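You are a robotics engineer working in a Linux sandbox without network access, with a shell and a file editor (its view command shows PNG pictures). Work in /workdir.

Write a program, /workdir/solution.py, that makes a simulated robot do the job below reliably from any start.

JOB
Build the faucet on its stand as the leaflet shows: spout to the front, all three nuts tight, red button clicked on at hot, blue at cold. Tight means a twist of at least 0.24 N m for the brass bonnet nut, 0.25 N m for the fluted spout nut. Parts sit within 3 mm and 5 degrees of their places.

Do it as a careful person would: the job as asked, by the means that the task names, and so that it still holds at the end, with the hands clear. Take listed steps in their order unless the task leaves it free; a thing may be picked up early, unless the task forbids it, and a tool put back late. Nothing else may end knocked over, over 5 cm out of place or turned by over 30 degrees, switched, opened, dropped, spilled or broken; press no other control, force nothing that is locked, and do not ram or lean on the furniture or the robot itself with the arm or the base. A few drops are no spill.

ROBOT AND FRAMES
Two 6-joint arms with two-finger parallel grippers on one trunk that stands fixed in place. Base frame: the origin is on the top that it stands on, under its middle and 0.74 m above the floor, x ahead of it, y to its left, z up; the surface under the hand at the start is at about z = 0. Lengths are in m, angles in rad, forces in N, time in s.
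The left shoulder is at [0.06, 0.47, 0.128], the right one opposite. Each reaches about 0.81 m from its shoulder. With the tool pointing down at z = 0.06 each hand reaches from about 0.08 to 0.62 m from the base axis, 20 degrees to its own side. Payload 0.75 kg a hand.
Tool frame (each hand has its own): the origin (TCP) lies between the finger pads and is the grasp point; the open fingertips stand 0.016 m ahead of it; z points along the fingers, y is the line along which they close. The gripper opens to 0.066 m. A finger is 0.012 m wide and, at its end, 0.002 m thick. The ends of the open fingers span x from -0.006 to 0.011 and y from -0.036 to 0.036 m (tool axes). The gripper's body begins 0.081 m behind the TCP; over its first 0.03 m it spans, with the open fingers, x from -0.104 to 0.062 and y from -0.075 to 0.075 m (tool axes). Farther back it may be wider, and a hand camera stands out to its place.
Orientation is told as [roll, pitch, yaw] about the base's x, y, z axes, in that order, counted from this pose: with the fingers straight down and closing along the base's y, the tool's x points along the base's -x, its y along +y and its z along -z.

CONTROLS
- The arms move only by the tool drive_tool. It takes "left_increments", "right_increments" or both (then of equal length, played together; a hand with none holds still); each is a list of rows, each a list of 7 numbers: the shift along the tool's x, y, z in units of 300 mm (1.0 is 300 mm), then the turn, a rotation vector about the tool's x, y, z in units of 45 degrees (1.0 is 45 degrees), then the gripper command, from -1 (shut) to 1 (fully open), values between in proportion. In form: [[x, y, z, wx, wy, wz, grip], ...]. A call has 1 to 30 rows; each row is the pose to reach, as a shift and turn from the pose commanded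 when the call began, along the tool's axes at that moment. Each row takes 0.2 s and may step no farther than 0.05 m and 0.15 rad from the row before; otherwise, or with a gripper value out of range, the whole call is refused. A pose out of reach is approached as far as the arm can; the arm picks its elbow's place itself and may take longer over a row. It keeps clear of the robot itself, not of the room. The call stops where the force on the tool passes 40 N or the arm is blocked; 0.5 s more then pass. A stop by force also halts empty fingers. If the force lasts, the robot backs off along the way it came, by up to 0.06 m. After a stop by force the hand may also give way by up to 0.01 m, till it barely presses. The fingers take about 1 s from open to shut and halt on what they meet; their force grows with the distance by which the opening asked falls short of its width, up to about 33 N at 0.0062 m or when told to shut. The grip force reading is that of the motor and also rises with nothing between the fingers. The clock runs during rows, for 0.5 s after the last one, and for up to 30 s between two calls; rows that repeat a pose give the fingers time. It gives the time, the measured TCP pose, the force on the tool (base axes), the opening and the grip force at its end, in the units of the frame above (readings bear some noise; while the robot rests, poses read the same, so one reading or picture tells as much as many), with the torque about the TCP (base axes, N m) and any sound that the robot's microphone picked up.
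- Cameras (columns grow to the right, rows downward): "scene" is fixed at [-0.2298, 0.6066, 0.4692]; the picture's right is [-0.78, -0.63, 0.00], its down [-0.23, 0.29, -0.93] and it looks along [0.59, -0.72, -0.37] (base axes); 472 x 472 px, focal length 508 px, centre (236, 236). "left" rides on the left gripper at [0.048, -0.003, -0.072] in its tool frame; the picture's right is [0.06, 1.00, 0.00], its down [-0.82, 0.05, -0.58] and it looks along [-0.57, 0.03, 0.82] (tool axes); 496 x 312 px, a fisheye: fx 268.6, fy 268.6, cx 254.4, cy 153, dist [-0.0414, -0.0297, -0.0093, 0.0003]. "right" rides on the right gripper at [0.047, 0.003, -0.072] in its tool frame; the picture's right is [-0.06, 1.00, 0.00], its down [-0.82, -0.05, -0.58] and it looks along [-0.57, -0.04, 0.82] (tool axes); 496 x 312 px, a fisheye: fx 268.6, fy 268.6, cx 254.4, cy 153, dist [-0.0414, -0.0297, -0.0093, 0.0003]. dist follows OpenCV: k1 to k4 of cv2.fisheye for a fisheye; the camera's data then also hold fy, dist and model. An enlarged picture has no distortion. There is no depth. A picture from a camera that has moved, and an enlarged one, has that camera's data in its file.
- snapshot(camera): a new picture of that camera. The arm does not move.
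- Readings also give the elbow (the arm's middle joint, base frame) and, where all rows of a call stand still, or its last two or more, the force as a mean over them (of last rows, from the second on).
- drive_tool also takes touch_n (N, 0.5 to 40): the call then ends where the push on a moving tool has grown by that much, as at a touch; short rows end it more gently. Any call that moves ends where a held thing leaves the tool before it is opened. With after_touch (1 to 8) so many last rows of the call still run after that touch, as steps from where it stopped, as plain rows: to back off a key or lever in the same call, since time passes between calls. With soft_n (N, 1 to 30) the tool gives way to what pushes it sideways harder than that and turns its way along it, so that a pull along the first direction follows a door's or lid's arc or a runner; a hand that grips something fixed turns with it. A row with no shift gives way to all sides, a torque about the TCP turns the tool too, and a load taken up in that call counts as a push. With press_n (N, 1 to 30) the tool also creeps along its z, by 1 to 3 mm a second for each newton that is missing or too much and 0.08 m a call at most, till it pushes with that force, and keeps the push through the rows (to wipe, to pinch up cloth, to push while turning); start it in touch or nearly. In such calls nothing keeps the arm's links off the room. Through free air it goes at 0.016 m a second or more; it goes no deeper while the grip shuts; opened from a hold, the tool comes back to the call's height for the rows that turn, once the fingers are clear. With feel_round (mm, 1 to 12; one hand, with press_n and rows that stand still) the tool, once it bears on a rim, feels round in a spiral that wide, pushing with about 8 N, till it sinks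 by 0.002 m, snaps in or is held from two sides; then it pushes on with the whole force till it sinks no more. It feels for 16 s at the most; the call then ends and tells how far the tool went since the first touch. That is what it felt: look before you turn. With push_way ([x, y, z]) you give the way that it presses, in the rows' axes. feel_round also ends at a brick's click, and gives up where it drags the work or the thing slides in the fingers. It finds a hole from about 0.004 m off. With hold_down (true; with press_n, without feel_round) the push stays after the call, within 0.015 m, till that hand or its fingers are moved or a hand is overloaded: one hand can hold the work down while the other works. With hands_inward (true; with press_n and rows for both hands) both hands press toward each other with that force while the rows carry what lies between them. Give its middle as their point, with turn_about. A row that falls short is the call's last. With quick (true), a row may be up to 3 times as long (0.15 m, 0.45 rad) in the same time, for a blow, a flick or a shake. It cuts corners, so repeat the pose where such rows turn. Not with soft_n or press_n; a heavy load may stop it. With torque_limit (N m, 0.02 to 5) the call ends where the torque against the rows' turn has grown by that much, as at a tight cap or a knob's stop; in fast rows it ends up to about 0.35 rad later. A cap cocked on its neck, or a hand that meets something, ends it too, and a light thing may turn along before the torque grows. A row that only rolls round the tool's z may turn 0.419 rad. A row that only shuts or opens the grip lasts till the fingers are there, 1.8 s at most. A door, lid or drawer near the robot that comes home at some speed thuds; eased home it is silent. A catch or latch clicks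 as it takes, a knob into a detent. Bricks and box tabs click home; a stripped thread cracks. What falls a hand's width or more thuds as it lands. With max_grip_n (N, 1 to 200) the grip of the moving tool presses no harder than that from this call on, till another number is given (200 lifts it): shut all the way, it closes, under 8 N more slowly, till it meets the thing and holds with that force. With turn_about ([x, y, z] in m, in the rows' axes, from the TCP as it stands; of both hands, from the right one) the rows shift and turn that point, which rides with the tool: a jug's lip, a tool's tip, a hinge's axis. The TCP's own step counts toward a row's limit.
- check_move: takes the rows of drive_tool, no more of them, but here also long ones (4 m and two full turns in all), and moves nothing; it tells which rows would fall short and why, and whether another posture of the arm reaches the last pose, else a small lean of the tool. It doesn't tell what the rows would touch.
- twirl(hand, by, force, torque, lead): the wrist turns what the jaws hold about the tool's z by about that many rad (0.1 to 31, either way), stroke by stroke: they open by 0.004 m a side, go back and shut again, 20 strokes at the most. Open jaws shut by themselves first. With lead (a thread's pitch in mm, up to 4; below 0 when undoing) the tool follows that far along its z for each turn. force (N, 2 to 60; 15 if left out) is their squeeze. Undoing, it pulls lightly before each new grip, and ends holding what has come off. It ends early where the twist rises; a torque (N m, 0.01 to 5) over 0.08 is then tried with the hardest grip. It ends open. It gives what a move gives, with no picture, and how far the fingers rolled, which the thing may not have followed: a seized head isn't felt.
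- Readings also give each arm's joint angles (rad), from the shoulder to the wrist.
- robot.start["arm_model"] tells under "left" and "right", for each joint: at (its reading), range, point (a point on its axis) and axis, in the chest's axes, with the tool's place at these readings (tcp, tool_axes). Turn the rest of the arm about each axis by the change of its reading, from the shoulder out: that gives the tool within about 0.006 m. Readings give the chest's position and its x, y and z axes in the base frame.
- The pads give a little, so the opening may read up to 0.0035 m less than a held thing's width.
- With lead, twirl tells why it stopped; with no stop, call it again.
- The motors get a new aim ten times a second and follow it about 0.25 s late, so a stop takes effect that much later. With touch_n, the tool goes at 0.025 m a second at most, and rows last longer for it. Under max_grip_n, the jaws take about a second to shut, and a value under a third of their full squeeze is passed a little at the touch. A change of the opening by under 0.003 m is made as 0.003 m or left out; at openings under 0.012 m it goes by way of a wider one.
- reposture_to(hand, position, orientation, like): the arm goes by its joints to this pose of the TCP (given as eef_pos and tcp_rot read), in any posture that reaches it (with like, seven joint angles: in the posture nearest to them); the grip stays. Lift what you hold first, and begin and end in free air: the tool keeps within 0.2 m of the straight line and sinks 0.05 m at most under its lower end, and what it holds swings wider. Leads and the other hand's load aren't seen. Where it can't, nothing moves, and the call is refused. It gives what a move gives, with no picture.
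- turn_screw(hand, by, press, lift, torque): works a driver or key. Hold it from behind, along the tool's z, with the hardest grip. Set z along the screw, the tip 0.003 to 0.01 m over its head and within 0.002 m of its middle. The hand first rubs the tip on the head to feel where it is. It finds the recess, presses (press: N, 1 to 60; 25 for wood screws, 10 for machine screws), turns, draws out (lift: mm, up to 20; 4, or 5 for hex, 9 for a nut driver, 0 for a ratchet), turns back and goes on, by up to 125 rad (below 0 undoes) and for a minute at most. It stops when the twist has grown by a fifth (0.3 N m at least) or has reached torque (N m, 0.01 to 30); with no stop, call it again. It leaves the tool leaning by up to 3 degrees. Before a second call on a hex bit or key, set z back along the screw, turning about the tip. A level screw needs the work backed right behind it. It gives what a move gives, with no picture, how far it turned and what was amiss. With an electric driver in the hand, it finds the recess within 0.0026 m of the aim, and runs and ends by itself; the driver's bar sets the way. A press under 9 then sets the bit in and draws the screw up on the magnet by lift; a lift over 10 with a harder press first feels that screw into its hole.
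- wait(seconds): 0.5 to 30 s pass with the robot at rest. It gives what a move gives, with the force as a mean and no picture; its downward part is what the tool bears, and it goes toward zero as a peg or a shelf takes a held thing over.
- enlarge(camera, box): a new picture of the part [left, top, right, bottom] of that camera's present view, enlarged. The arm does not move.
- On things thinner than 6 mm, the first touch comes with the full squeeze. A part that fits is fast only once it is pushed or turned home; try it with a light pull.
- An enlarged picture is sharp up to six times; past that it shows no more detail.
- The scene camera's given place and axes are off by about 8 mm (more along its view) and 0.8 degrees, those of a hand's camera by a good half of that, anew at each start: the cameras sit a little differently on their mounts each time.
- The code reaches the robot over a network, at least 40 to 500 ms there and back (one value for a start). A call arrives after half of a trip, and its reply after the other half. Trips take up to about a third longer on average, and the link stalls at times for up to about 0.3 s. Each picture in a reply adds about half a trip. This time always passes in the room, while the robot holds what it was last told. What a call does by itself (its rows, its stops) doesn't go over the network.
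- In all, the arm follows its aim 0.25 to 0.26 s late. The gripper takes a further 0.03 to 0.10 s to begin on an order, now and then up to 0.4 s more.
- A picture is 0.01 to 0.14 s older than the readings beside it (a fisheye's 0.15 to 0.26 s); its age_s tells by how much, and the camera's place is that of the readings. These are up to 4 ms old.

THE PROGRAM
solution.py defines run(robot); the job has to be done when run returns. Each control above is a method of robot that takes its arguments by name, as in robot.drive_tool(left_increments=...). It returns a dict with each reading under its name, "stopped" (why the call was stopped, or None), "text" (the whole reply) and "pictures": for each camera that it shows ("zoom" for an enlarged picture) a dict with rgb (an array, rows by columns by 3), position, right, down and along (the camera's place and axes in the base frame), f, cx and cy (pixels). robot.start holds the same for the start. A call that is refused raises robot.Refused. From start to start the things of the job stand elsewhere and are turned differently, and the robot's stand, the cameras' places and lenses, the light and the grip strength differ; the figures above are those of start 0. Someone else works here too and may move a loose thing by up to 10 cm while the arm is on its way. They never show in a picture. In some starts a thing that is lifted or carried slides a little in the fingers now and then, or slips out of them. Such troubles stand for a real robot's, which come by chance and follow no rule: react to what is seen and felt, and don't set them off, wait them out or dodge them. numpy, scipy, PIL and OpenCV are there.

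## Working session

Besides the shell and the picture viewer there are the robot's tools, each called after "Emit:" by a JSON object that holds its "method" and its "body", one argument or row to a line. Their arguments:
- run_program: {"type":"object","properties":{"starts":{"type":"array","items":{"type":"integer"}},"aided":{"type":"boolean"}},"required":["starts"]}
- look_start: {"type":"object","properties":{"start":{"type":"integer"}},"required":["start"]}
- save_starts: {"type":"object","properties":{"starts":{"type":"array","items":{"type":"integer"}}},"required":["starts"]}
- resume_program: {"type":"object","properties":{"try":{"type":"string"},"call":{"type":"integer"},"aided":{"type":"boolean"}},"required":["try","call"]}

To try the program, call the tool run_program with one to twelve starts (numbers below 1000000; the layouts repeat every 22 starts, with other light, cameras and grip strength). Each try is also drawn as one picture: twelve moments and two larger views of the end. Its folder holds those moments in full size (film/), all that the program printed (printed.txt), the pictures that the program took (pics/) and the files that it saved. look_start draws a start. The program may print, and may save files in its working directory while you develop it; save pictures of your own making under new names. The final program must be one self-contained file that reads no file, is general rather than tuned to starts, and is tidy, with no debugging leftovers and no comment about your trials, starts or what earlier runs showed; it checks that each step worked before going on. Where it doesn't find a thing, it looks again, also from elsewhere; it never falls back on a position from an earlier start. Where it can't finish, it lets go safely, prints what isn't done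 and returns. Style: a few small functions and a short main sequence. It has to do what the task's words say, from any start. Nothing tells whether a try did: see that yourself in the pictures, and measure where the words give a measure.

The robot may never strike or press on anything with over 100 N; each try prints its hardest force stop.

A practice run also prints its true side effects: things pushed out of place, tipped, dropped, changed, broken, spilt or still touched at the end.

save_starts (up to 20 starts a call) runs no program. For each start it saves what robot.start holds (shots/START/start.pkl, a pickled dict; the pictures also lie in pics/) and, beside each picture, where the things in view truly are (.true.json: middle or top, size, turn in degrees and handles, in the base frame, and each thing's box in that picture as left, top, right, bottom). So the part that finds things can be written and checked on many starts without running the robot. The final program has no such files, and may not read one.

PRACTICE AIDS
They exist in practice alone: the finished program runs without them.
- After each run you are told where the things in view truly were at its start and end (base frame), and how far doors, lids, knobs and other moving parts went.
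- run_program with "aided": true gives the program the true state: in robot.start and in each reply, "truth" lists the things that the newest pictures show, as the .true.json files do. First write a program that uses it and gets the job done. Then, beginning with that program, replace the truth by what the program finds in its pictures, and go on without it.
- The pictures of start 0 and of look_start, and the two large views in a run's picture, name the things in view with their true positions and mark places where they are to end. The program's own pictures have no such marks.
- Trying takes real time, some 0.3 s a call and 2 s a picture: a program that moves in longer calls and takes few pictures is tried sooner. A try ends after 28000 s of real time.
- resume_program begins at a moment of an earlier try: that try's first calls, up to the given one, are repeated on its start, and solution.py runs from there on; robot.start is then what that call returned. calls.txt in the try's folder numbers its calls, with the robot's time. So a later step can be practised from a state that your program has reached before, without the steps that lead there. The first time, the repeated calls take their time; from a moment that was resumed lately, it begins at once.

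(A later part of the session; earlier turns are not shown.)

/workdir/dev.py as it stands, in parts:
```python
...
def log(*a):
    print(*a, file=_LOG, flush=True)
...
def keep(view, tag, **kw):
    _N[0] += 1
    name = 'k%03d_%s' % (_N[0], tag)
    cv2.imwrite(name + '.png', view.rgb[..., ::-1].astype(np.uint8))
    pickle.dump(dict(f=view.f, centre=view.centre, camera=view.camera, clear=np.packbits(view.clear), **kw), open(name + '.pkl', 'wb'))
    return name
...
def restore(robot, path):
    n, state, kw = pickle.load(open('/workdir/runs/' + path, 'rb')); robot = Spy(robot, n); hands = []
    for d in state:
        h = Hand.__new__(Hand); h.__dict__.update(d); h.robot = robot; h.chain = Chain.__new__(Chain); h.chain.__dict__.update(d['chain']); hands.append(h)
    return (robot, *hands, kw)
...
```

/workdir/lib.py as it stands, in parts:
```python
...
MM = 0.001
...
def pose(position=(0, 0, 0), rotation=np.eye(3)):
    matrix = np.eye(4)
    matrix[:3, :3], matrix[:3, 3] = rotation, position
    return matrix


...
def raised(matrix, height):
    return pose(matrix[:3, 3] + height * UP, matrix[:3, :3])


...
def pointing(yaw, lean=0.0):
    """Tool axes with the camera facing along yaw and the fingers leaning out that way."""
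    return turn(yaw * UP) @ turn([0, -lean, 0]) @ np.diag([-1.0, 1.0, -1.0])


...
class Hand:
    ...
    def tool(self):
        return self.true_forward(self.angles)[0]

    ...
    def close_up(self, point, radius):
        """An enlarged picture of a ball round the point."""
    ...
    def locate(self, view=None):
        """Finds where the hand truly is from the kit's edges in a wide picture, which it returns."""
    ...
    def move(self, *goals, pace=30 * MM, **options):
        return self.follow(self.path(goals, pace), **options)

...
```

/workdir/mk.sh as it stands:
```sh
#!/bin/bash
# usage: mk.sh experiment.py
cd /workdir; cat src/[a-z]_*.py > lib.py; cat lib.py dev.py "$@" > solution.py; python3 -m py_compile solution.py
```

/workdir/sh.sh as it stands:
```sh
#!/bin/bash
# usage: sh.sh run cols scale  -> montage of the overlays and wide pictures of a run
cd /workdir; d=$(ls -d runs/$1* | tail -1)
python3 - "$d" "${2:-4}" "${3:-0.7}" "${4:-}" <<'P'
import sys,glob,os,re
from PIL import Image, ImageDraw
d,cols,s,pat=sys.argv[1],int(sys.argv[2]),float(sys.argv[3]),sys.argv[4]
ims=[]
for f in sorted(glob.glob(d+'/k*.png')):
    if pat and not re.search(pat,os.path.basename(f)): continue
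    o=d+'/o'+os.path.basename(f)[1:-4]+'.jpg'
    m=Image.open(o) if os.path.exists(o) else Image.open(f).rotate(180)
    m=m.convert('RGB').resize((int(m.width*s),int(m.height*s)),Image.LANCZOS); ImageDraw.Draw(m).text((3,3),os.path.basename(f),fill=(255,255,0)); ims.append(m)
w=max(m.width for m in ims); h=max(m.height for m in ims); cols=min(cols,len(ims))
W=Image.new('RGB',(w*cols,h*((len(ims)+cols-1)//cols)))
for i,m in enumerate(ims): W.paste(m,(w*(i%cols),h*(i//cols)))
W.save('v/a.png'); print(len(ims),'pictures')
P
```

```bash
cd /workdir; ./lg 044_start2; ./sh.sh 044_start13 4 0.62 wide
```

```text
/workdir/runs/044_start2
right share 0.94 innov [0.05 -4.11 2.07 0.45 0.68 -0.16] (496, 496, 3) 200.4
right share 0.84 innov [-0.84 4.81 0.84 0.48 0.04 -0.13] (496, 496, 3) 200.4
right share 0.81 innov [-2.7 0.77 -0.49 0.09 0.34 0.01] (496, 496, 3) 200.4
right share 0.81 innov [-0.03 -0.98 0.27 0.09 -0.1 -0.05] (496, 496, 3) 200.4
right share 0.87 innov [0.35 0.89 -0.05 0.09 0.02 0.06] (496, 496, 3) 200.4
right share 0.97 innov [-0.19 -0.31 -0.24 -0.07 -0.01 0.01] (496, 496, 3) 200.4
right share 0.92 innov [-0.44 -0.34 0.44 0.02 -0.03 0.04] (496, 496, 3) 200.4
right share 0.91 innov [0.26 0.27 -0.24 0.02 -0.01 -0. ]
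tips share 0.86 [-0.93 -0.1 0.7 -0.02 -0.03 0.01] seat [-5.37 -1.93 -1.05 0.17 -0.37 0.03]
right share 0.95 innov [0.25 0.33 0.25 -0.03 0.01 -0.07]
tips share 0.95 [-1.04 -0.14 0.54 -0.02 -0.02 0.07] seat [-5.38 -1.89 -1.07 0.17 -0.37 0.09]
left share 0.86 innov [2.23 -0.37 -13.94 2.07 -2.03 -1.72] (496, 496, 3) 200.4
left share 0.85 innov [-2.95 -5.25 0.71 0.07 -0.12 -0.15] (496, 496, 3) 200.4
left share 0.84 innov [-1.98 0.72 -0.07 -0.01 -0.14 0.07] (496, 496, 3) 200.4
left share 0.81 innov [-0.37 0.92 0.28 -0.12 -0.19 0.08] (496, 496, 3) 200.4
left share 0.83 innov [0.02 0.09 0.48 -0.22 0.06 -0.1 ] (496, 496, 3) 200.4
left share 0.89 innov [-0.53 -0.95 -1.2 0.13 -0.11 0.1 ] (496, 496, 3) 200.4
left share 0.85 innov [-0.95 -0.2 -0.01 0.15 0.17 0.02] (496, 496, 3) 200.4
left share 0.87 innov [1.49 -0.22 0.62 -0.03 0.01 0.09]
tips share 0.38 [2.29 -1.22 -2.38 0.03 -0.02 -0.05] seat [0. 0. 0. 0. 0. -0.]
left share 0.89 innov [-0.46 0.09 -0.4 -0.07 -0.15 -0.02]
tips share 1.00 [-0.83 0.54 2.17 0.02 -0.03 -0.2 ] seat [-5.82 0.26 9.32 0.05 0.03 -0.2 ]
CHECKPOINT cal 73
14 pictures
```

View /workdir/v/a.png

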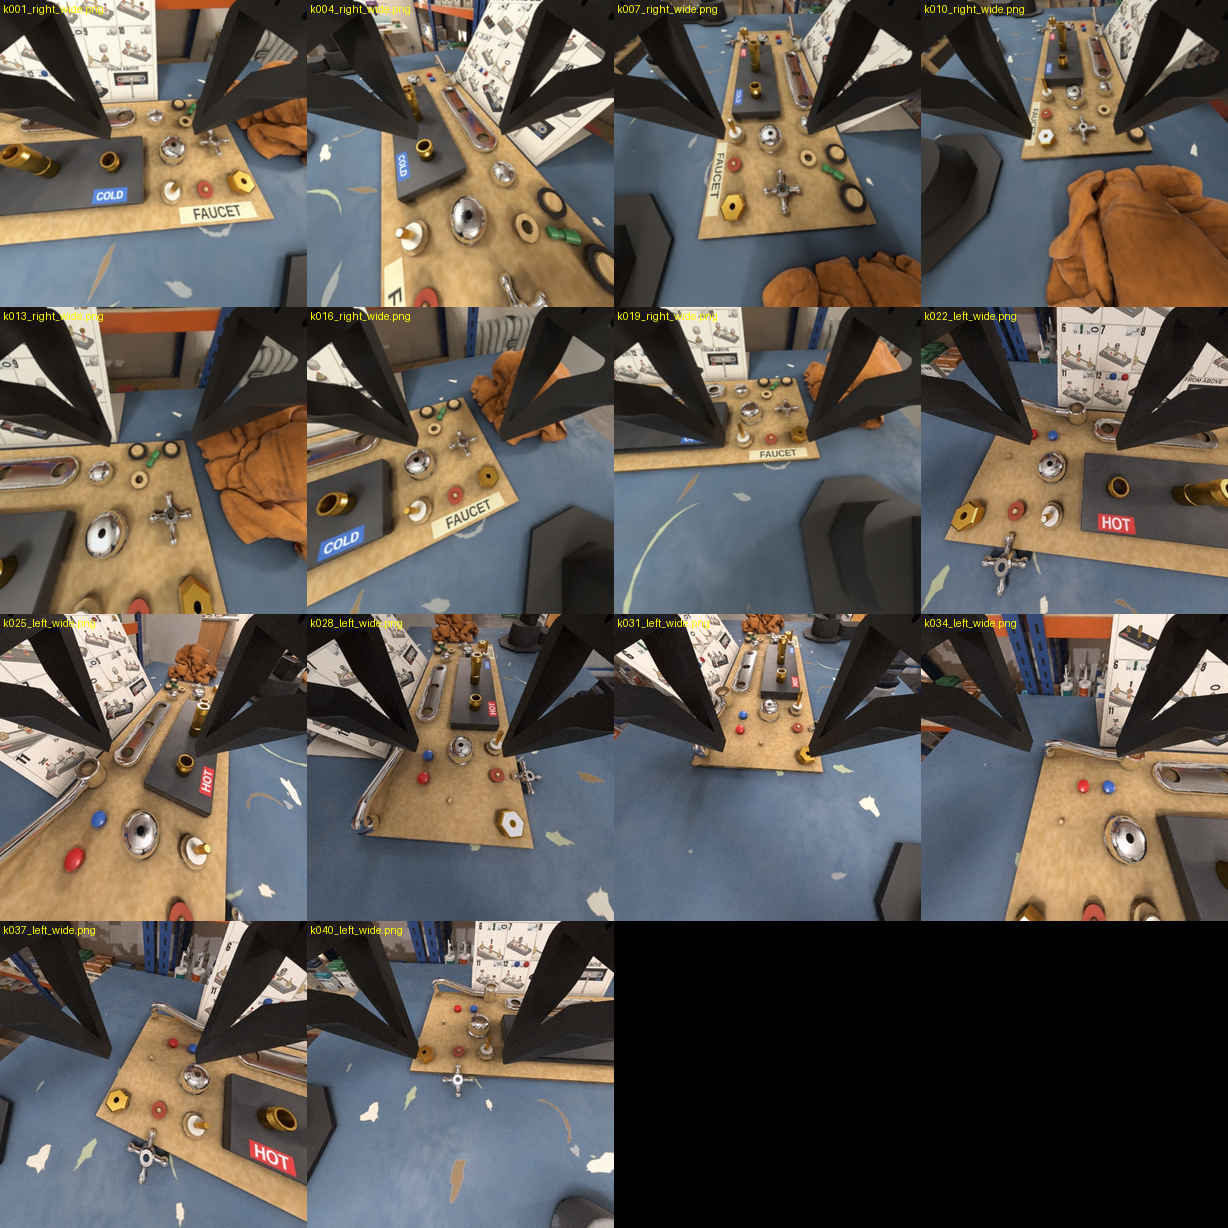

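```bash
cd /workdir; cat > e5.py <<'E'

def run(robot):
    robot, L, R, k = restore(robot, '044_start0/cp_cal.pkl')
    def look(h, tag, point, yaw, zen, radius, rng=0.17):
        point = np.array(point) * MM
        lean = max(0, zen - 0.72); rot = pointing(yaw, lean)
        eye = point + rng * np.array([-np.cos(yaw) * np.sin(zen), -np.sin(yaw) * np.sin(zen), np.cos(zen)])
        goal = pose(eye - rot @ h.seat[:3, 3], rot)
        if goal[2, 3] < 0.115:
            return look(h, tag, point / MM, yaw, zen, radius, rng + 0.01)
        try:
            h.move(pose([*h.tool[:2, 3], 0.165], h.tool[:3, :3]), pose([*goal[:2, 3], 0.165], rot), goal)
        except Trouble:
            return log('no', tag, yaw, zen)
        h.locate(); keep(h.close_up(point, radius), tag, P=point); log(tag, rng)
    for tag, p, r, views in (('cap', (110, -180, 26), 0.028, ((0.3, 0.2), (1.0, 1.0), (0.5, 0.7))), ('dome', (27, -208, 31), 0.036, ((0, 0.2), (1.9, 1.0), (2.3, 0.7))),
                             ('plate', (120, -101.6, 19), 0.04, ((0.5, 0.2), (1.1, 1.0), (1.57, 0.6))), ('ring', (151, -245, 20), 0.026, ((0, 0.2), (0.4, 1.0))),
                             ('handle', (40, -298, 22), 0.036, ((0, 0.2), (0.78, 1.0))), ('nut', (-37, -315, 23), 0.026, ((0.3, 0.2), (1.3, 1.0))),
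                             ('cart', (-43, -195, 47), 0.04, ((1.2, 0.9),)), ('gasket', (-43, -252, 20), 0.02, ((0.8, 0.9),)), ('div', (95, -250, 30), 0.025, ((0.9, 0.9),))):
        for yaw, zen in views: look(R, tag, p, yaw, zen, r)
    R.move(raised(R.tool, 0.06), pose([-0.05, -0.35, 0.27], pointing(0.5)))
    for tag, p, r, views in (('button', (93, 265, 19), 0.02, ((0, 0.2), (-0.9, 1.0), (-0.5, 0.7))), ('hub', (148.8, 172, 34), 0.036, ((-0.5, 0.25), (-0.8, 1.0), (-1.2, 0.7))),
                             ('spout', (149, 245, 45), 0.11, ((0, 0.3), (0, 1.0), (-0.3, 0.7))), ('nozzle', (149, 325, 60), 0.04, ((0, 0.3), (0, 1.0)))):
        for yaw, zen in views: look(L, tag, p, yaw, zen, r, 0.24 if tag == 'spout' else 0.17)
E
./mk.sh ex.py e5.py
```

```text
(no output)
```

Emit:
{"method": "resume_program", "body": {
  "try": "044_start0",
  "call": 73
}}

```text
start 0: the program ran to its end; ended at 175 s after 88 calls; force stops 0; side effects: none; picture: runs/045_start0/film.png
truly, at the start (base frame, m): chrome deck plate middle [0.409, -0.08, 0.019], turned -90.0 degrees; valve cartridge middle [0.246, 0.115, 0.047], turned -90.0 degrees; fiber gasket middle [0.246, 0.172, 0.022], turned -90.0 degrees; chrome dome middle [0.316, 0.128, 0.031], turned -90.0 degrees; cross handle middle [0.329, 0.218, 0.022], turned -90.0 degrees; spout seal ring middle [0.44, -0.325, 0.022], turned -90.0 degrees; valve cartridge middle [0.246, -0.275, 0.047], turned -90.0 degrees; fiber gasket middle [0.246, -0.332, 0.022], turned -90.0 degrees; chrome dome middle [0.316, -0.288, 0.031], turned -90.0 degrees; cross handle middle [0.329, -0.378, 0.022], turned -90.0 degrees; spout seal ring middle [0.44, -0.395, 0.022], turned -90.0 degrees; swing spout middle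 [0.439, 0.169, 0.045], turned -180.0 degrees; spray diverter middle [0.384, -0.33, 0.03], turned -90.0 degrees; brass bonnet nut middle [0.252, 0.246, 0.023], turned -22.0 degrees; red index button middle [0.382, 0.185, 0.019], turned -90.0 degrees; brass bonnet nut middle [0.252, -0.395, 0.023], turned -90.0 degrees
truly, at the end (base frame, m): chrome deck plate middle [0.409, -0.08, 0.019], turned -90.0 degrees; valve cartridge middle [0.246, 0.115, 0.047], turned -90.0 degrees; fiber gasket middle [0.246, 0.172, 0.022], turned -90.0 degrees; chrome dome middle [0.316, 0.128, 0.031], turned -90.0 degrees; cross handle middle [0.329, 0.218, 0.022], turned -90.0 degrees; spout seal ring middle [0.44, -0.325, 0.022], turned -90.0 degrees; valve cartridge middle [0.246, -0.275, 0.047], turned -90.0 degrees; fiber gasket middle [0.246, -0.332, 0.022], turned -90.0 degrees; chrome dome middle [0.316, -0.288, 0.031], turned -90.0 degrees; cross handle middle [0.329, -0.378, 0.022], turned -90.0 degrees; spout seal ring middle [0.44, -0.395, 0.022], turned -90.0 degrees; swing spout middle [0.439, 0.169, 0.045], turned -180.0 degrees; spray diverter middle [0.384, -0.33, 0.03], turned -90.0 degrees; brass bonnet nut middle [0.252, 0.246, 0.023], turned -22.0 degrees; red index button middle [0.382, 0.185, 0.019], turned -90.0 degrees; brass bonnet nut middle [0.252, -0.395, 0.023], turned -90.0 degrees
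```

```bash
cd /workdir; ./lg 045 | grep -v '^[a-z]* 0\.' ; ./sh.sh 045 6 0.5
```

```text
/workdir/runs/045_start0
29 pictures
```

View /workdir/v/a.png

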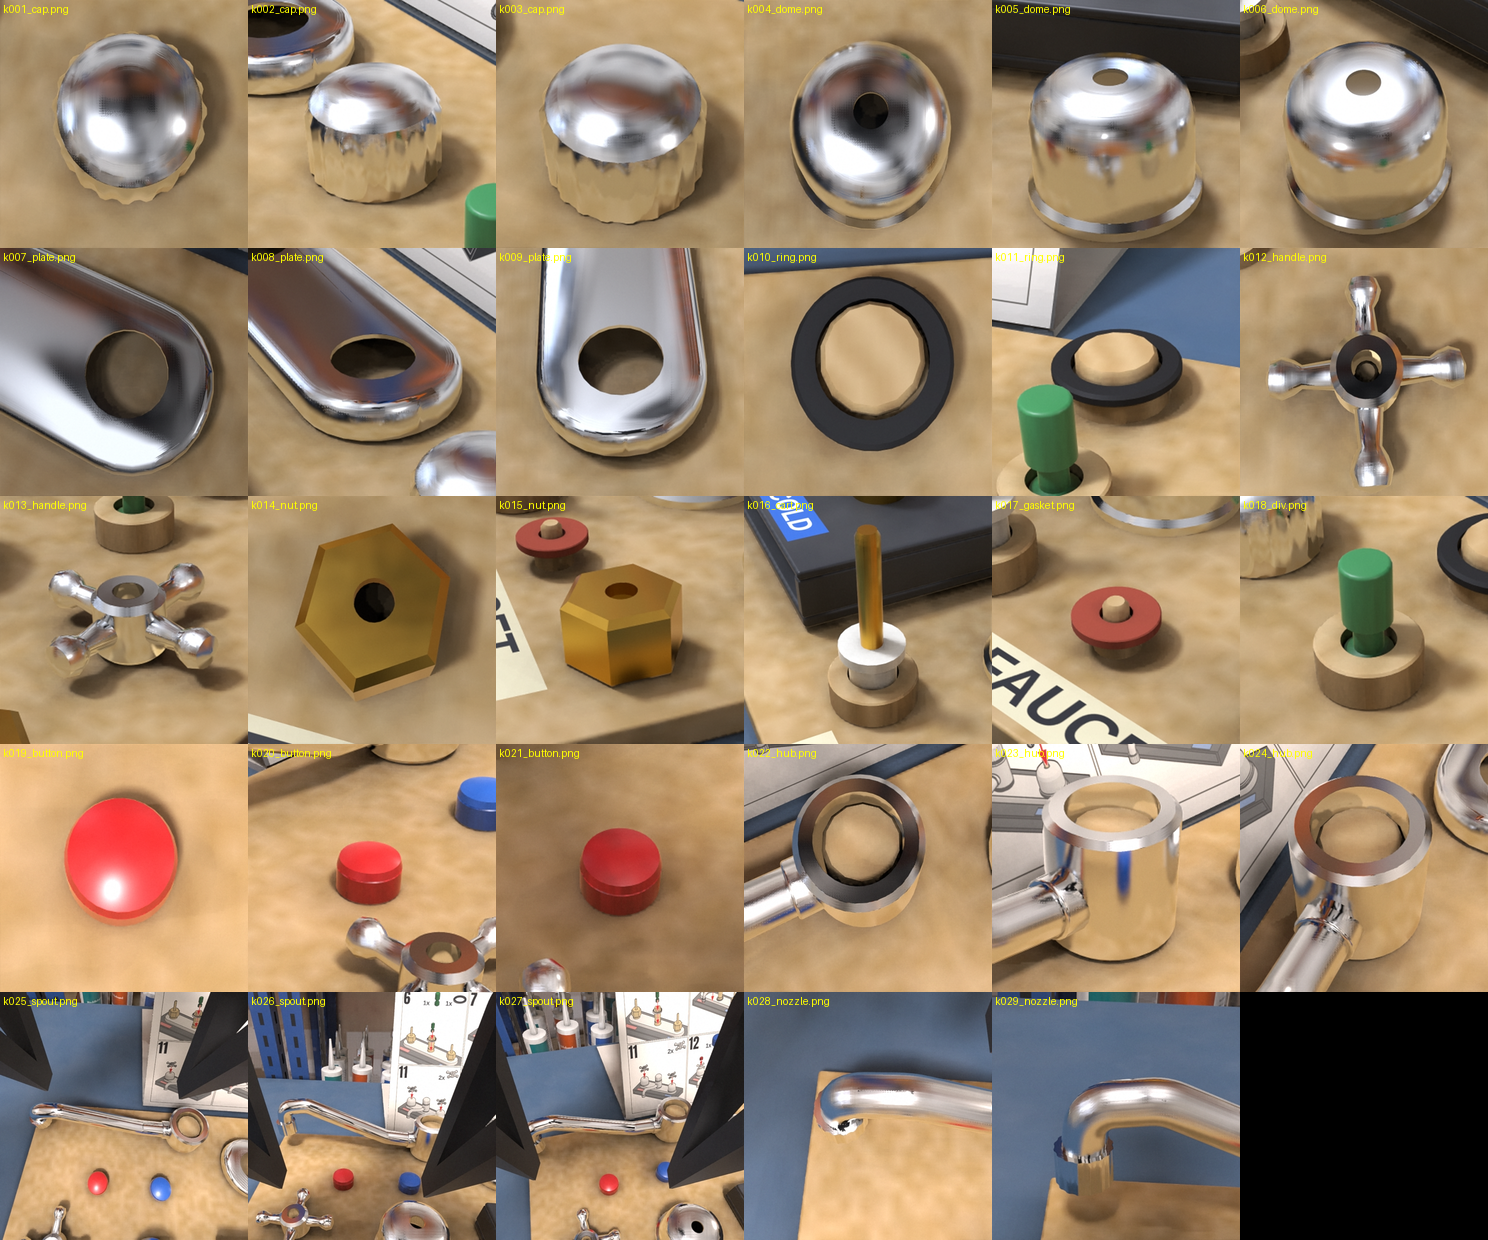

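```bash
cd /workdir; ls; wc -l src/*.py *.py; cat mk.sh lg sh.sh
```

```text
D.pkl
__pycache__
an1.py
ba.py
ba2.py
base.py
dev.py
e1.py
e2.py
e3.py
e4.py
e5.py
e6.py
ex.py
kin.py
km.pkl
km.py
km2.py
lagan.py
lagan2.py
lagan3.py
lagan4.py
lagan5.py
lagan6.py
lg
lib.py
mk.sh
mont.py
ov.py
ovl.py
pics
plot.py
runs
sh.sh
shots
side.py
solution.py
src
st.py
start0
v
   241 src/a_geometry.py
    85 src/b_shapes.py
   223 src/c_hand.py
    14 an1.py
    83 ba.py
    28 ba2.py
    42 base.py
    54 dev.py
    35 e1.py
    56 e2.py
    12 e3.py
    17 e4.py
    24 e5.py
    25 e6.py
   163 ex.py
    30 kin.py
    15 km.py
    27 km2.py
    24 lagan.py
    11 lagan2.py
    23 lagan3.py
    34 lagan4.py
    14 lagan5.py
    18 lagan6.py
   549 lib.py
    17 mont.py
     7 ov.py
    14 ovl.py
    16 plot.py
    26 side.py
   790 solution.py
    23 st.py
  2740 total
#!/bin/bash
# usage: mk.sh experiment.py
cd /workdir; cat src/[a-z]_*.py > lib.py; cat lib.py dev.py "$@" > solution.py; python3 -m py_compile solution.py
#!/bin/bash
d=$(ls -d /workdir/runs/${1:-*}* | tail -1); echo $d; sed 's/  */ /g; s/\[ /[/g' $d/dev.log | cut -c1-${2:-220}
#!/bin/bash
# usage: sh.sh run cols scale  -> montage of the overlays and wide pictures of a run
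cd /workdir; d=$(ls -d runs/$1* | tail -1)
python3 - "$d" "${2:-4}" "${3:-0.7}" "${4:-}" <<'P'
import sys,glob,os,re
from PIL import Image, ImageDraw
d,cols,s,pat=sys.argv[1],int(sys.argv[2]),float(sys.argv[3]),sys.argv[4]
ims=[]
for f in sorted(glob.glob(d+'/k*.png')):
    if pat and not re.search(pat,os.path.basename(f)): continue
    o=d+'/o'+os.path.basename(f)[1:-4]+'.jpg'
    m=Image.open(o) if os.path.exists(o) else Image.open(f).rotate(180)
    m=m.convert('RGB').resize((int(m.width*s),int(m.height*s)),Image.LANCZOS); ImageDraw.Draw(m).text((3,3),os.path.basename(f),fill=(255,255,0)); ims.append(m)
w=max(m.width for m in ims); h=max(m.height for m in ims); cols=min(cols,len(ims))
W=Image.new('RGB',(w*cols,h*((len(ims)+cols-1)//cols)))
for i,m in enumerate(ims): W.paste(m,(w*(i%cols),h*(i//cols)))
W.save('v/a.png'); print(len(ims),'pictures')
P
```

```bash
cd /workdir; cat src/a_geometry.py src/b_shapes.py
```

```text
import cv2
import numpy as np
from scipy.ndimage import gaussian_filter1d
from scipy.spatial.transform import Rotation

cv2.setNumThreads(1)
MM = 0.001
UP = np.array([0.0, 0.0, 1.0])


class Trouble(Exception):
    """A step did not work out."""


# ---------------------------------------------------------------- poses

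def turn(vector):
    return cv2.Rodrigues(np.asarray(vector, float))[0]


def pose(position=(0, 0, 0), rotation=np.eye(3)):
    matrix = np.eye(4)
    matrix[:3, :3], matrix[:3, 3] = rotation, position
    return matrix


def nudged(matrix, step):
    """The pose shifted by step[:3] and turned by step[3:] about its own origin."""
    return pose(matrix[:3, 3] + step[:3], turn(step[3:]) @ matrix[:3, :3])


def gap(a, b):
    """The step that nudges pose a into pose b."""
    return np.r_[b[:3, 3] - a[:3, 3], Rotation.from_matrix(b[:3, :3] @ a[:3, :3].T).as_rotvec()]


def raised(matrix, height):
    return pose(matrix[:3, 3] + height * UP, matrix[:3, :3])


def placed(matrix, points):
    return points @ matrix[:3, :3].T + matrix[:3, 3]


def pointing(yaw, lean=0.0):
    """Tool axes with the camera facing along yaw and the fingers leaning out that way."""
    return turn(yaw * UP) @ turn([0, -lean, 0]) @ np.diag([-1.0, 1.0, -1.0])


def invert(matrix):
    return pose(-matrix[:3, 3] @ matrix[:3, :3], matrix[:3, :3].T)


def spread(*deviations):
    """A covariance from standard deviations."""
    return np.diag(np.hstack(deviations) ** 2.0)


def unit(vectors):
    return vectors / (np.linalg.norm(vectors, axis=-1, keepdims=True) + 1e-12)


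def slopes(function, size, step=1e-5):
    """Value and Jacobian of a vector function at zero."""
    value = function(np.zeros(size))
    return value, np.stack([(function(e * step) - value) / step for e in np.eye(size)], -1)


# ---------------------------------------------------------------- pictures

def camera_pose(picture):
    axes = np.array([picture['right'], picture['down'], picture['along']]).T
    return pose(picture['position'], Rotation.from_matrix(axes).as_matrix())


class View:
    """An undistorted picture with its camera's pose in the kit's frame."""

    def __init__(self, picture, camera, fingers=()):
        self.rgb = picture['rgb'].astype(np.float32)
        self.f, self.centre = picture['f'], np.array([picture['cx'], picture['cy']]) - 0.5
        self.camera, self.grains = camera, {}
        self.clear = np.zeros(self.rgb.shape[:2], np.uint8)
        self.clear[3:-3, 3:-3] = 1
        for corners in fingers:
            hull = cv2.convexHull(self.pixels(corners, np.eye(4)).round().astype(np.int32))
            cv2.fillConvexPoly(self.clear, hull, 0)

    @property
    def eye(self):
        return self.camera[:3, 3]

    def pixels(self, points, camera=None):
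        camera = self.camera if camera is None else camera
        local = (points - camera[:3, 3]) @ camera[:3, :3]
        return np.clip(self.centre + self.f * local[..., :2] / np.maximum(local[..., 2:], 1e-4), -2e4, 2e4)

    def colours(self, pixels):
        return cv2.remap(self.rgb, pixels.astype(np.float32), None, cv2.INTER_LINEAR, borderMode=cv2.BORDER_REPLICATE)

    def shows(self, pixels):
        x, y = np.clip(pixels.round().astype(int), 0, np.array(self.clear.shape[::-1]) - 1).T
        return self.clear[y, x].T > 0

    def trace(self, points, along, camera=None):
        """An outline's pixels and its normals there."""
        at = self.pixels(points, camera)
        run = unit(self.pixels(points + 1e-5 * along, camera) - at)
        return at, run[..., ::-1] * [-1, 1]

    def grain(self, blur):
        """How clearly an edge runs through each pixel, as a vector at twice its normal's angle."""
        if blur not in self.grains:
            smooth = cv2.GaussianBlur(self.rgb, None, 0.7)
            dx, dy = (cv2.Sobel(smooth, -1, *order, scale=1 / 8) for order in ((1, 0), (0, 1)))
            grain = np.dstack([(dx * dx - dy * dy).sum(2), 2 * (dx * dy).sum(2)]) * self.clear[..., None]
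            grain /= (dx * dx + dy * dy).sum(2, keepdims=True) + 40
            self.grains[blur] = cv2.GaussianBlur(grain, None, blur)
        return self.grains[blur]

    def agreement(self, points, along, shifts, blur):
        """For each shift of an outline, how well it runs along the picture's edges (up to 1)."""
        _, normal = self.trace(points + shifts.mean(0), along)
        pixels = self.pixels(points + shifts[:, None]).astype(np.float32)
        grain = cv2.remap(self.grain(blur), pixels, None, cv2.INTER_LINEAR)
        return np.einsum('snk,nk->s', grain, np.c_[normal[:, 0] ** 2 - normal[:, 1] ** 2, 2 * normal.prod(1)]) / len(points)

    def edges(self, at, normal, tint, reach):
        """How far along each normal the strongest edge lies, and its strength.

        An outline runs anticlockwise round what it bounds; tint weighs the colours so that this is
        the brighter side, or is zero where any change of colour will do.
        """
        offsets = np.arange(-np.ceil(reach.max()) - 2, np.ceil(reach.max()) + 2.1, 0.5)
        across = at[:, None] + offsets[:, None] * normal[:, None]
        change = -2 * gaussian_filter1d(self.colours(across), 1.6, axis=1, order=1)
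        score = np.where(tint.any(1)[:, None], (change * tint[:, None]).sum(2), np.linalg.norm(change, axis=2))
        peaks = (score >= np.roll(score, 1, 1)) & (score > np.roll(score, -1, 1)) & (abs(offsets) <= reach[:, None])
        merit = np.where(peaks & self.shows(across), score * np.exp(-(offsets / reach[:, None]) ** 2), 0)
        best, rows = np.clip(merit.argmax(1), 1, len(offsets) - 2), np.arange(len(at))
        before, peak, after = (score[rows, best + k] for k in (-1, 0, 1))
        offset = offsets[best] + np.clip(0.25 * (before - after) / np.minimum(before - 2 * peak + after, -1e-6), -0.5, 0.5)
        return offset, np.where(merit[rows, best] > 0, peak, 0)


def fit(view, outline, camera_at, doubt, step=None, farthest=45):
    """Lays an outline onto the view's edges.

    camera_at(step) is the camera's pose in the outline's frame, and doubt the covariance of step.
    Gives the step, the information that the edges hold about it, and the share of them that fit.
    """
    prior, step = np.linalg.inv(doubt), np.zeros(len(doubt)) if step is None else step
    for narrowing in (1, 1, 0.6, 0.35, 0.2, 0.1, 0.05, 0):
        camera = camera_at(step)
        lines = outline(camera[:3, 3])
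        seen = view.shows(view.pixels(lines[0], camera))
        if seen.sum() < 15:
            return 0 * step, 0 * doubt, 0.0
        points, along, tint = (column[seen] for column in lines)
        at, normal = view.trace(points, along, camera)
        _, jacobian = slopes(lambda more: (view.pixels(points, camera_at(step + more)) * normal).sum(1), len(step))
        reach = 2 + np.minimum(3 * np.sqrt(((jacobian @ doubt) * jacobian).sum(1)), farthest) * narrowing
        offset, strength = view.edges(at, normal, tint, reach)
        more = 0 * step
        for _ in range(8):
            trust = 3 * (strength > 7) / (1 + (3 * (jacobian @ more - offset) / reach) ** 2) ** 2
            information = (jacobian.T * trust) @ jacobian
            more = np.linalg.solve(information + prior, (jacobian.T * trust) @ offset - prior @ step)
        step = step + more
    return step, information, np.mean((strength > 7) & (abs(offset) < 0.8))


def segments(corners, spacing):
    """Points and direction along each stretch of a broken line."""
    for a, b in zip(corners, corners[1:]):
        count = int(np.linalg.norm(b - a) / spacing) + 1
        yield a + (np.arange(count)[:, None] + 0.5) / count * (b - a), unit(b - a)


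def joined(lines):
    """Points, directions and tints of several lines as one outline."""
    return [np.vstack([np.broadcast_to(line[k], line[0].shape) for line in lines]).astype(float) for k in range(3)]


# ---------------------------------------------------------------- the board and the stand
# The kit's frame: origin on the bench under the middle of the stand, x to the back, y toward HOT.

BOARD_TOP, STAND_TOP = 12 * MM, 42.5 * MM
BOARD = np.array([-87.4, 177.3, -350, 350]) * MM
STAND = np.array([-55.05, 55.05, -150.1, 150.1]) * MM
STAND_BEVEL = 2.5 * MM
LABELS = ((np.array([-51.7, -33.3, 76.5, 126.8]) * MM, STAND_TOP, (1, -1, 0)),
          (np.array([-51.7, -33.3, -126.8, -76.5]) * MM, STAND_TOP, (-1, 0, 1)),
          (np.array([-87.3, -63.5, -325.5, -205.2]) * MM, BOARD_TOP, (-0.3, 0.3, 1)))


def sides(rectangle, height):
    """Points, direction and outward normal of each side of a level rectangle."""
    x0, x1, y0, y1 = rectangle
    corners = np.c_[[x0, x1, x1, x0, x0], [y0, y0, y1, y1, y0], [height] * 5]
    return [(points, along, np.cross(along, UP)) for points, along in segments(corners, 4 * MM)]


def kit_outline(eye):
    """The edges of board, stand and labels as seen from the eye: points, directions and tints."""
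    lines = []
    for points, along, out in sides(BOARD, BOARD_TOP):
        lines.append((points * [1, 1, (eye - points[0]) @ out < 0], along, (1, 0, -1)))
    for points, along, out in sides(STAND, STAND_TOP):
        beyond, above = (eye - points[0]) @ out, eye[2] - STAND_TOP
        if beyond < 0:
            lines.append((points + STAND_BEVEL * (unit(out * above - UP * beyond) - out - UP), along, (-1, 0, 1)))
    lines += [(points, along, tint) for rectangle, height, tint in LABELS for points, along, _ in sides(rectangle, height)]
    return joined(lines)


def overhead(view, xs, ys, height):
    """The picture laid out on a level plane, and where it shows that plane."""
    pixels = view.pixels(np.stack(np.broadcast_arrays(xs[:, None], ys[None], height), -1))
    return view.colours(pixels), view.shows(pixels)


def find_kit(view):
    """The kit's rough pose in the frame of the view's camera pose, by the look of the stand; or None."""
    cell = 4 * MM
    xs, ys = np.arange(0, 0.7, cell), np.arange(-0.5, 0.5, cell)
    rgb, shown = overhead(view, xs, ys, STAND_TOP)
    chroma = np.dstack([rgb[..., 0] - rgb[..., 2], rgb[..., 0] - rgb[..., 1]]) / (rgb.sum(2, keepdims=True) + 30)
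    chroma = (chroma * shown[..., None]).astype(np.float32)
    grid = np.stack(np.meshgrid(*[np.arange(-45, 46) * cell] * 2, indexing='ij'), -1)
    best = (0.45, None)
    for yaw in np.radians(np.arange(-180, 180, 4)):
        x, y = (grid @ turn(yaw * UP)[:2, :2]).transpose(2, 0, 1)
        pattern = np.zeros((*x.shape, 2), np.float32)
        for (x0, x1, y0, y1), colour in ((BOARD * 2, (-0.15, -0.08)), (BOARD, (0.2, 0.08)), (STAND, (0, 0)),
                                         (LABELS[0][0], (0.3, 0.3)), (LABELS[1][0], (-0.3, -0.1))):
            pattern[(x0 < x) & (x < x1) & (y0 < y) & (y < y1)] = colour
        _, score, _, (column, row) = cv2.minMaxLoc(cv2.matchTemplate(chroma, pattern, cv2.TM_CCOEFF_NORMED))
        if score > best[0]:
            best = (score, pose((xs[row + 45], ys[column + 45], 0), turn(yaw * UP)))
    return best[1]


# ---------------------------------------------------------------- the parts' shapes

class Solid:
    """A solid of revolution. Its profile (r, z in mm) runs outward, up, and back in; frame places its axis."""

    def __init__(self, *profile, frame=np.eye(4), plain=()):
        self.profile, self.frame, self.plain = np.array(profile) * MM, frame, plain
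        run = unit(np.roll(self.profile, -1, 0) - self.profile)
        self.normals = run[:, ::-1] * [1, -1]
        self.sharp = (run * np.roll(run, 1, 0)).sum(1) < 0.82
        self.section = np.zeros((400, 200), np.uint8)
        cv2.fillPoly(self.section, [(np.array(profile) * 4).round().astype(np.int32) + [0, 1]], 1)
        self.section[:, 1:] = cv2.erode(self.section, np.ones((3, 3), np.uint8))[:, 1:]

    def holds(self, points):
        x, y, z = np.moveaxis(placed(invert(self.frame), points) * (4 / MM), -1, 0)
        return self.section[np.clip(z + 1.5, 0, 399).astype(int), np.minimum(np.hypot(x, y) + 0.5, 199).astype(int)] > 0

    def lines(self, eye, spacing):
        """Its rims and flanks as seen from the eye."""
        eye = placed(invert(self.frame), eye)
        bearing, distance, lines = np.arctan2(eye[1], eye[0]), np.hypot(*eye[:2]), []
        for k, (r, z) in enumerate(self.profile):
            if r == 0 or k in self.plain:
                continue
            angles = np.linspace(0, 2 * np.pi, int(2 * np.pi * r / spacing), endpoint=False)
            out = np.c_[np.cos(angles), np.sin(angles), 0 * angles]
            before, after = (nr * (out @ eye - r) + nz * (eye[2] - z) > 0 for nr, nz in self.normals[[k - 1, k]])
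            out = out[(before != after) | (before & self.sharp[k])]
            lines.append((out * r + z * UP, np.cross(UP, out)))
            (nr, nz), (r1, z1) = self.normals[k], self.profile[(k + 1) % len(self.profile)]
            cosine = (r - nz * (eye[2] - z) / nr) / distance if nr > 0.05 else 1
            for angle in (bearing + sign * np.arccos(cosine) for sign in (1, -1) if abs(cosine) < 1):
                out = np.array([np.cos(angle), np.sin(angle), 0])
                lines += segments([out * r + z * UP, out * r1 + z1 * UP], spacing)
        return [(placed(self.frame, points), along @ self.frame[:3, :3].T, 0) for points, along in lines]


class Shape:
    """Solids and broken lines (mm), with the origin in the middle of the part's foot."""

    def __init__(self, *solids, wires=()):
        self.solids, self.wires = solids, [np.array(wire) * MM for wire in wires]

    def outline(self, eye, spacing=1.2 * MM):
        lines = [(points, along, 0) for wire in self.wires for points, along in segments(wire, spacing)]
        lines = joined(lines + [line for solid in self.solids for line in solid.lines(eye, spacing)])
        rays = lines[0][:, None] + unit(eye - lines[0])[:, None] * np.geomspace(0.7 * MM, 60 * MM, 24)[:, None]
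        hidden = np.any([solid.holds(rays).any(1) for solid in self.solids], 0)
        return [column[~hidden] for column in lines]


def hexagon(flats, height):
    angles = np.radians(np.arange(0, 361, 60))
    return np.c_[np.cos(angles), np.sin(angles), 0 * angles] * flats / np.sqrt(3) + height * UP


def arm_of_cross(k):
    frame = pose(11 * MM * UP, turn(k * np.pi / 2 * UP) @ turn([0, np.pi / 2, 0]))
    return Solid((0, 9), (4, 10), (3.5, 19), (6, 25), (6, 28), (3.5, 31), (0, 31), frame=frame)


def stadium(length, width, height):
    angles = np.radians(np.r_[0:181:15, 180:361:15, 0])
    ends = np.r_[[1] * 13, [-1] * 13, 1] * (length - width) / 2
    return np.c_[width / 2 * np.cos(angles), ends + width / 2 * np.sin(angles), 0 * angles + height]


PLATE = Shape(*(Solid((13.7, 11.5), (20, 11.5), (20, 14), (13.7, 14), frame=pose((0, y * 0.1016, 0)), plain=(1, 2)) for y in (-1, 0, 1)))
SIDE_POST = Shape(Solid((0, 0), (13, 0), (13, 28.5), (12, 31.5), (9.7, 31.5), (9.7, 2), (0, 2)))
MIDDLE_POST = Shape(Solid((0, 0), (13, 0), (13, 73.7), (12, 76.7), (7.4, 76.7), (7.4, 52), (0, 52)))
STEM = Shape(Solid((0, 0), (4, 0), (4, 17), (3, 20), (0, 20), plain=(1,)))
CARTRIDGE = Shape(Solid((0, 0), (9, 0), (9, 23), (12, 23), (12, 27), (4, 27), (4, 67), (3, 70), (0, 70)))
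GASKET = Shape(Solid((4.6, 0), (12.5, 0), (12.5, 2.5), (4.6, 2.5)))
BONNET = Shape(Solid((13, 0), (16, 0), (16, 20), (14.4, 22), (4.7, 22), (4.7, 18.5), (13, 18.5), plain=(0, 1, 2, 3)),
               wires=[hexagon(32, 0), hexagon(32, 20), hexagon(29.2, 22), *zip(hexagon(32, 0)[1:], hexagon(32, 20)[1:])])
DOME = Shape(Solid((21, 0), (25.3, 0), (25.3, 2), (24, 4), (23.6, 24), (22.5, 30), (19.5, 35), (13, 37.5), (5, 38), (5, 36.5), (13, 35), (20, 28)))
HANDLE = Shape(Solid((4.3, 0), (10.5, 0), (10.5, 18), (8.8, 20), (4.3, 20)), *map(arm_of_cross, range(4)))
RING = Shape(Solid((13.5, 0), (19.5, 0), (19.5, 3.3), (18.8, 4), (13.5, 4)))
DIVERTER = Shape(Solid((0, 0), (6.5, 0), (6.5, 9), (4, 9), (4, 18), (6.5, 18), (6.5, 35), (5.5, 36), (0, 36)))
CAP = Shape(Solid((0, 0), (19.5, 0), (19.5, 22), (17.5, 24), (12, 27), (0, 28)))
BUTTON = Shape(Solid((0, 0), (10, 0), (10, 8.5), (10.4, 9), (9.6, 11.7), (0, 13.5)))
SPOUT = Shape(Solid((13.5, 0), (19.5, 0), (19.5, 40), (17.7, 42), (13.5, 42)))
```

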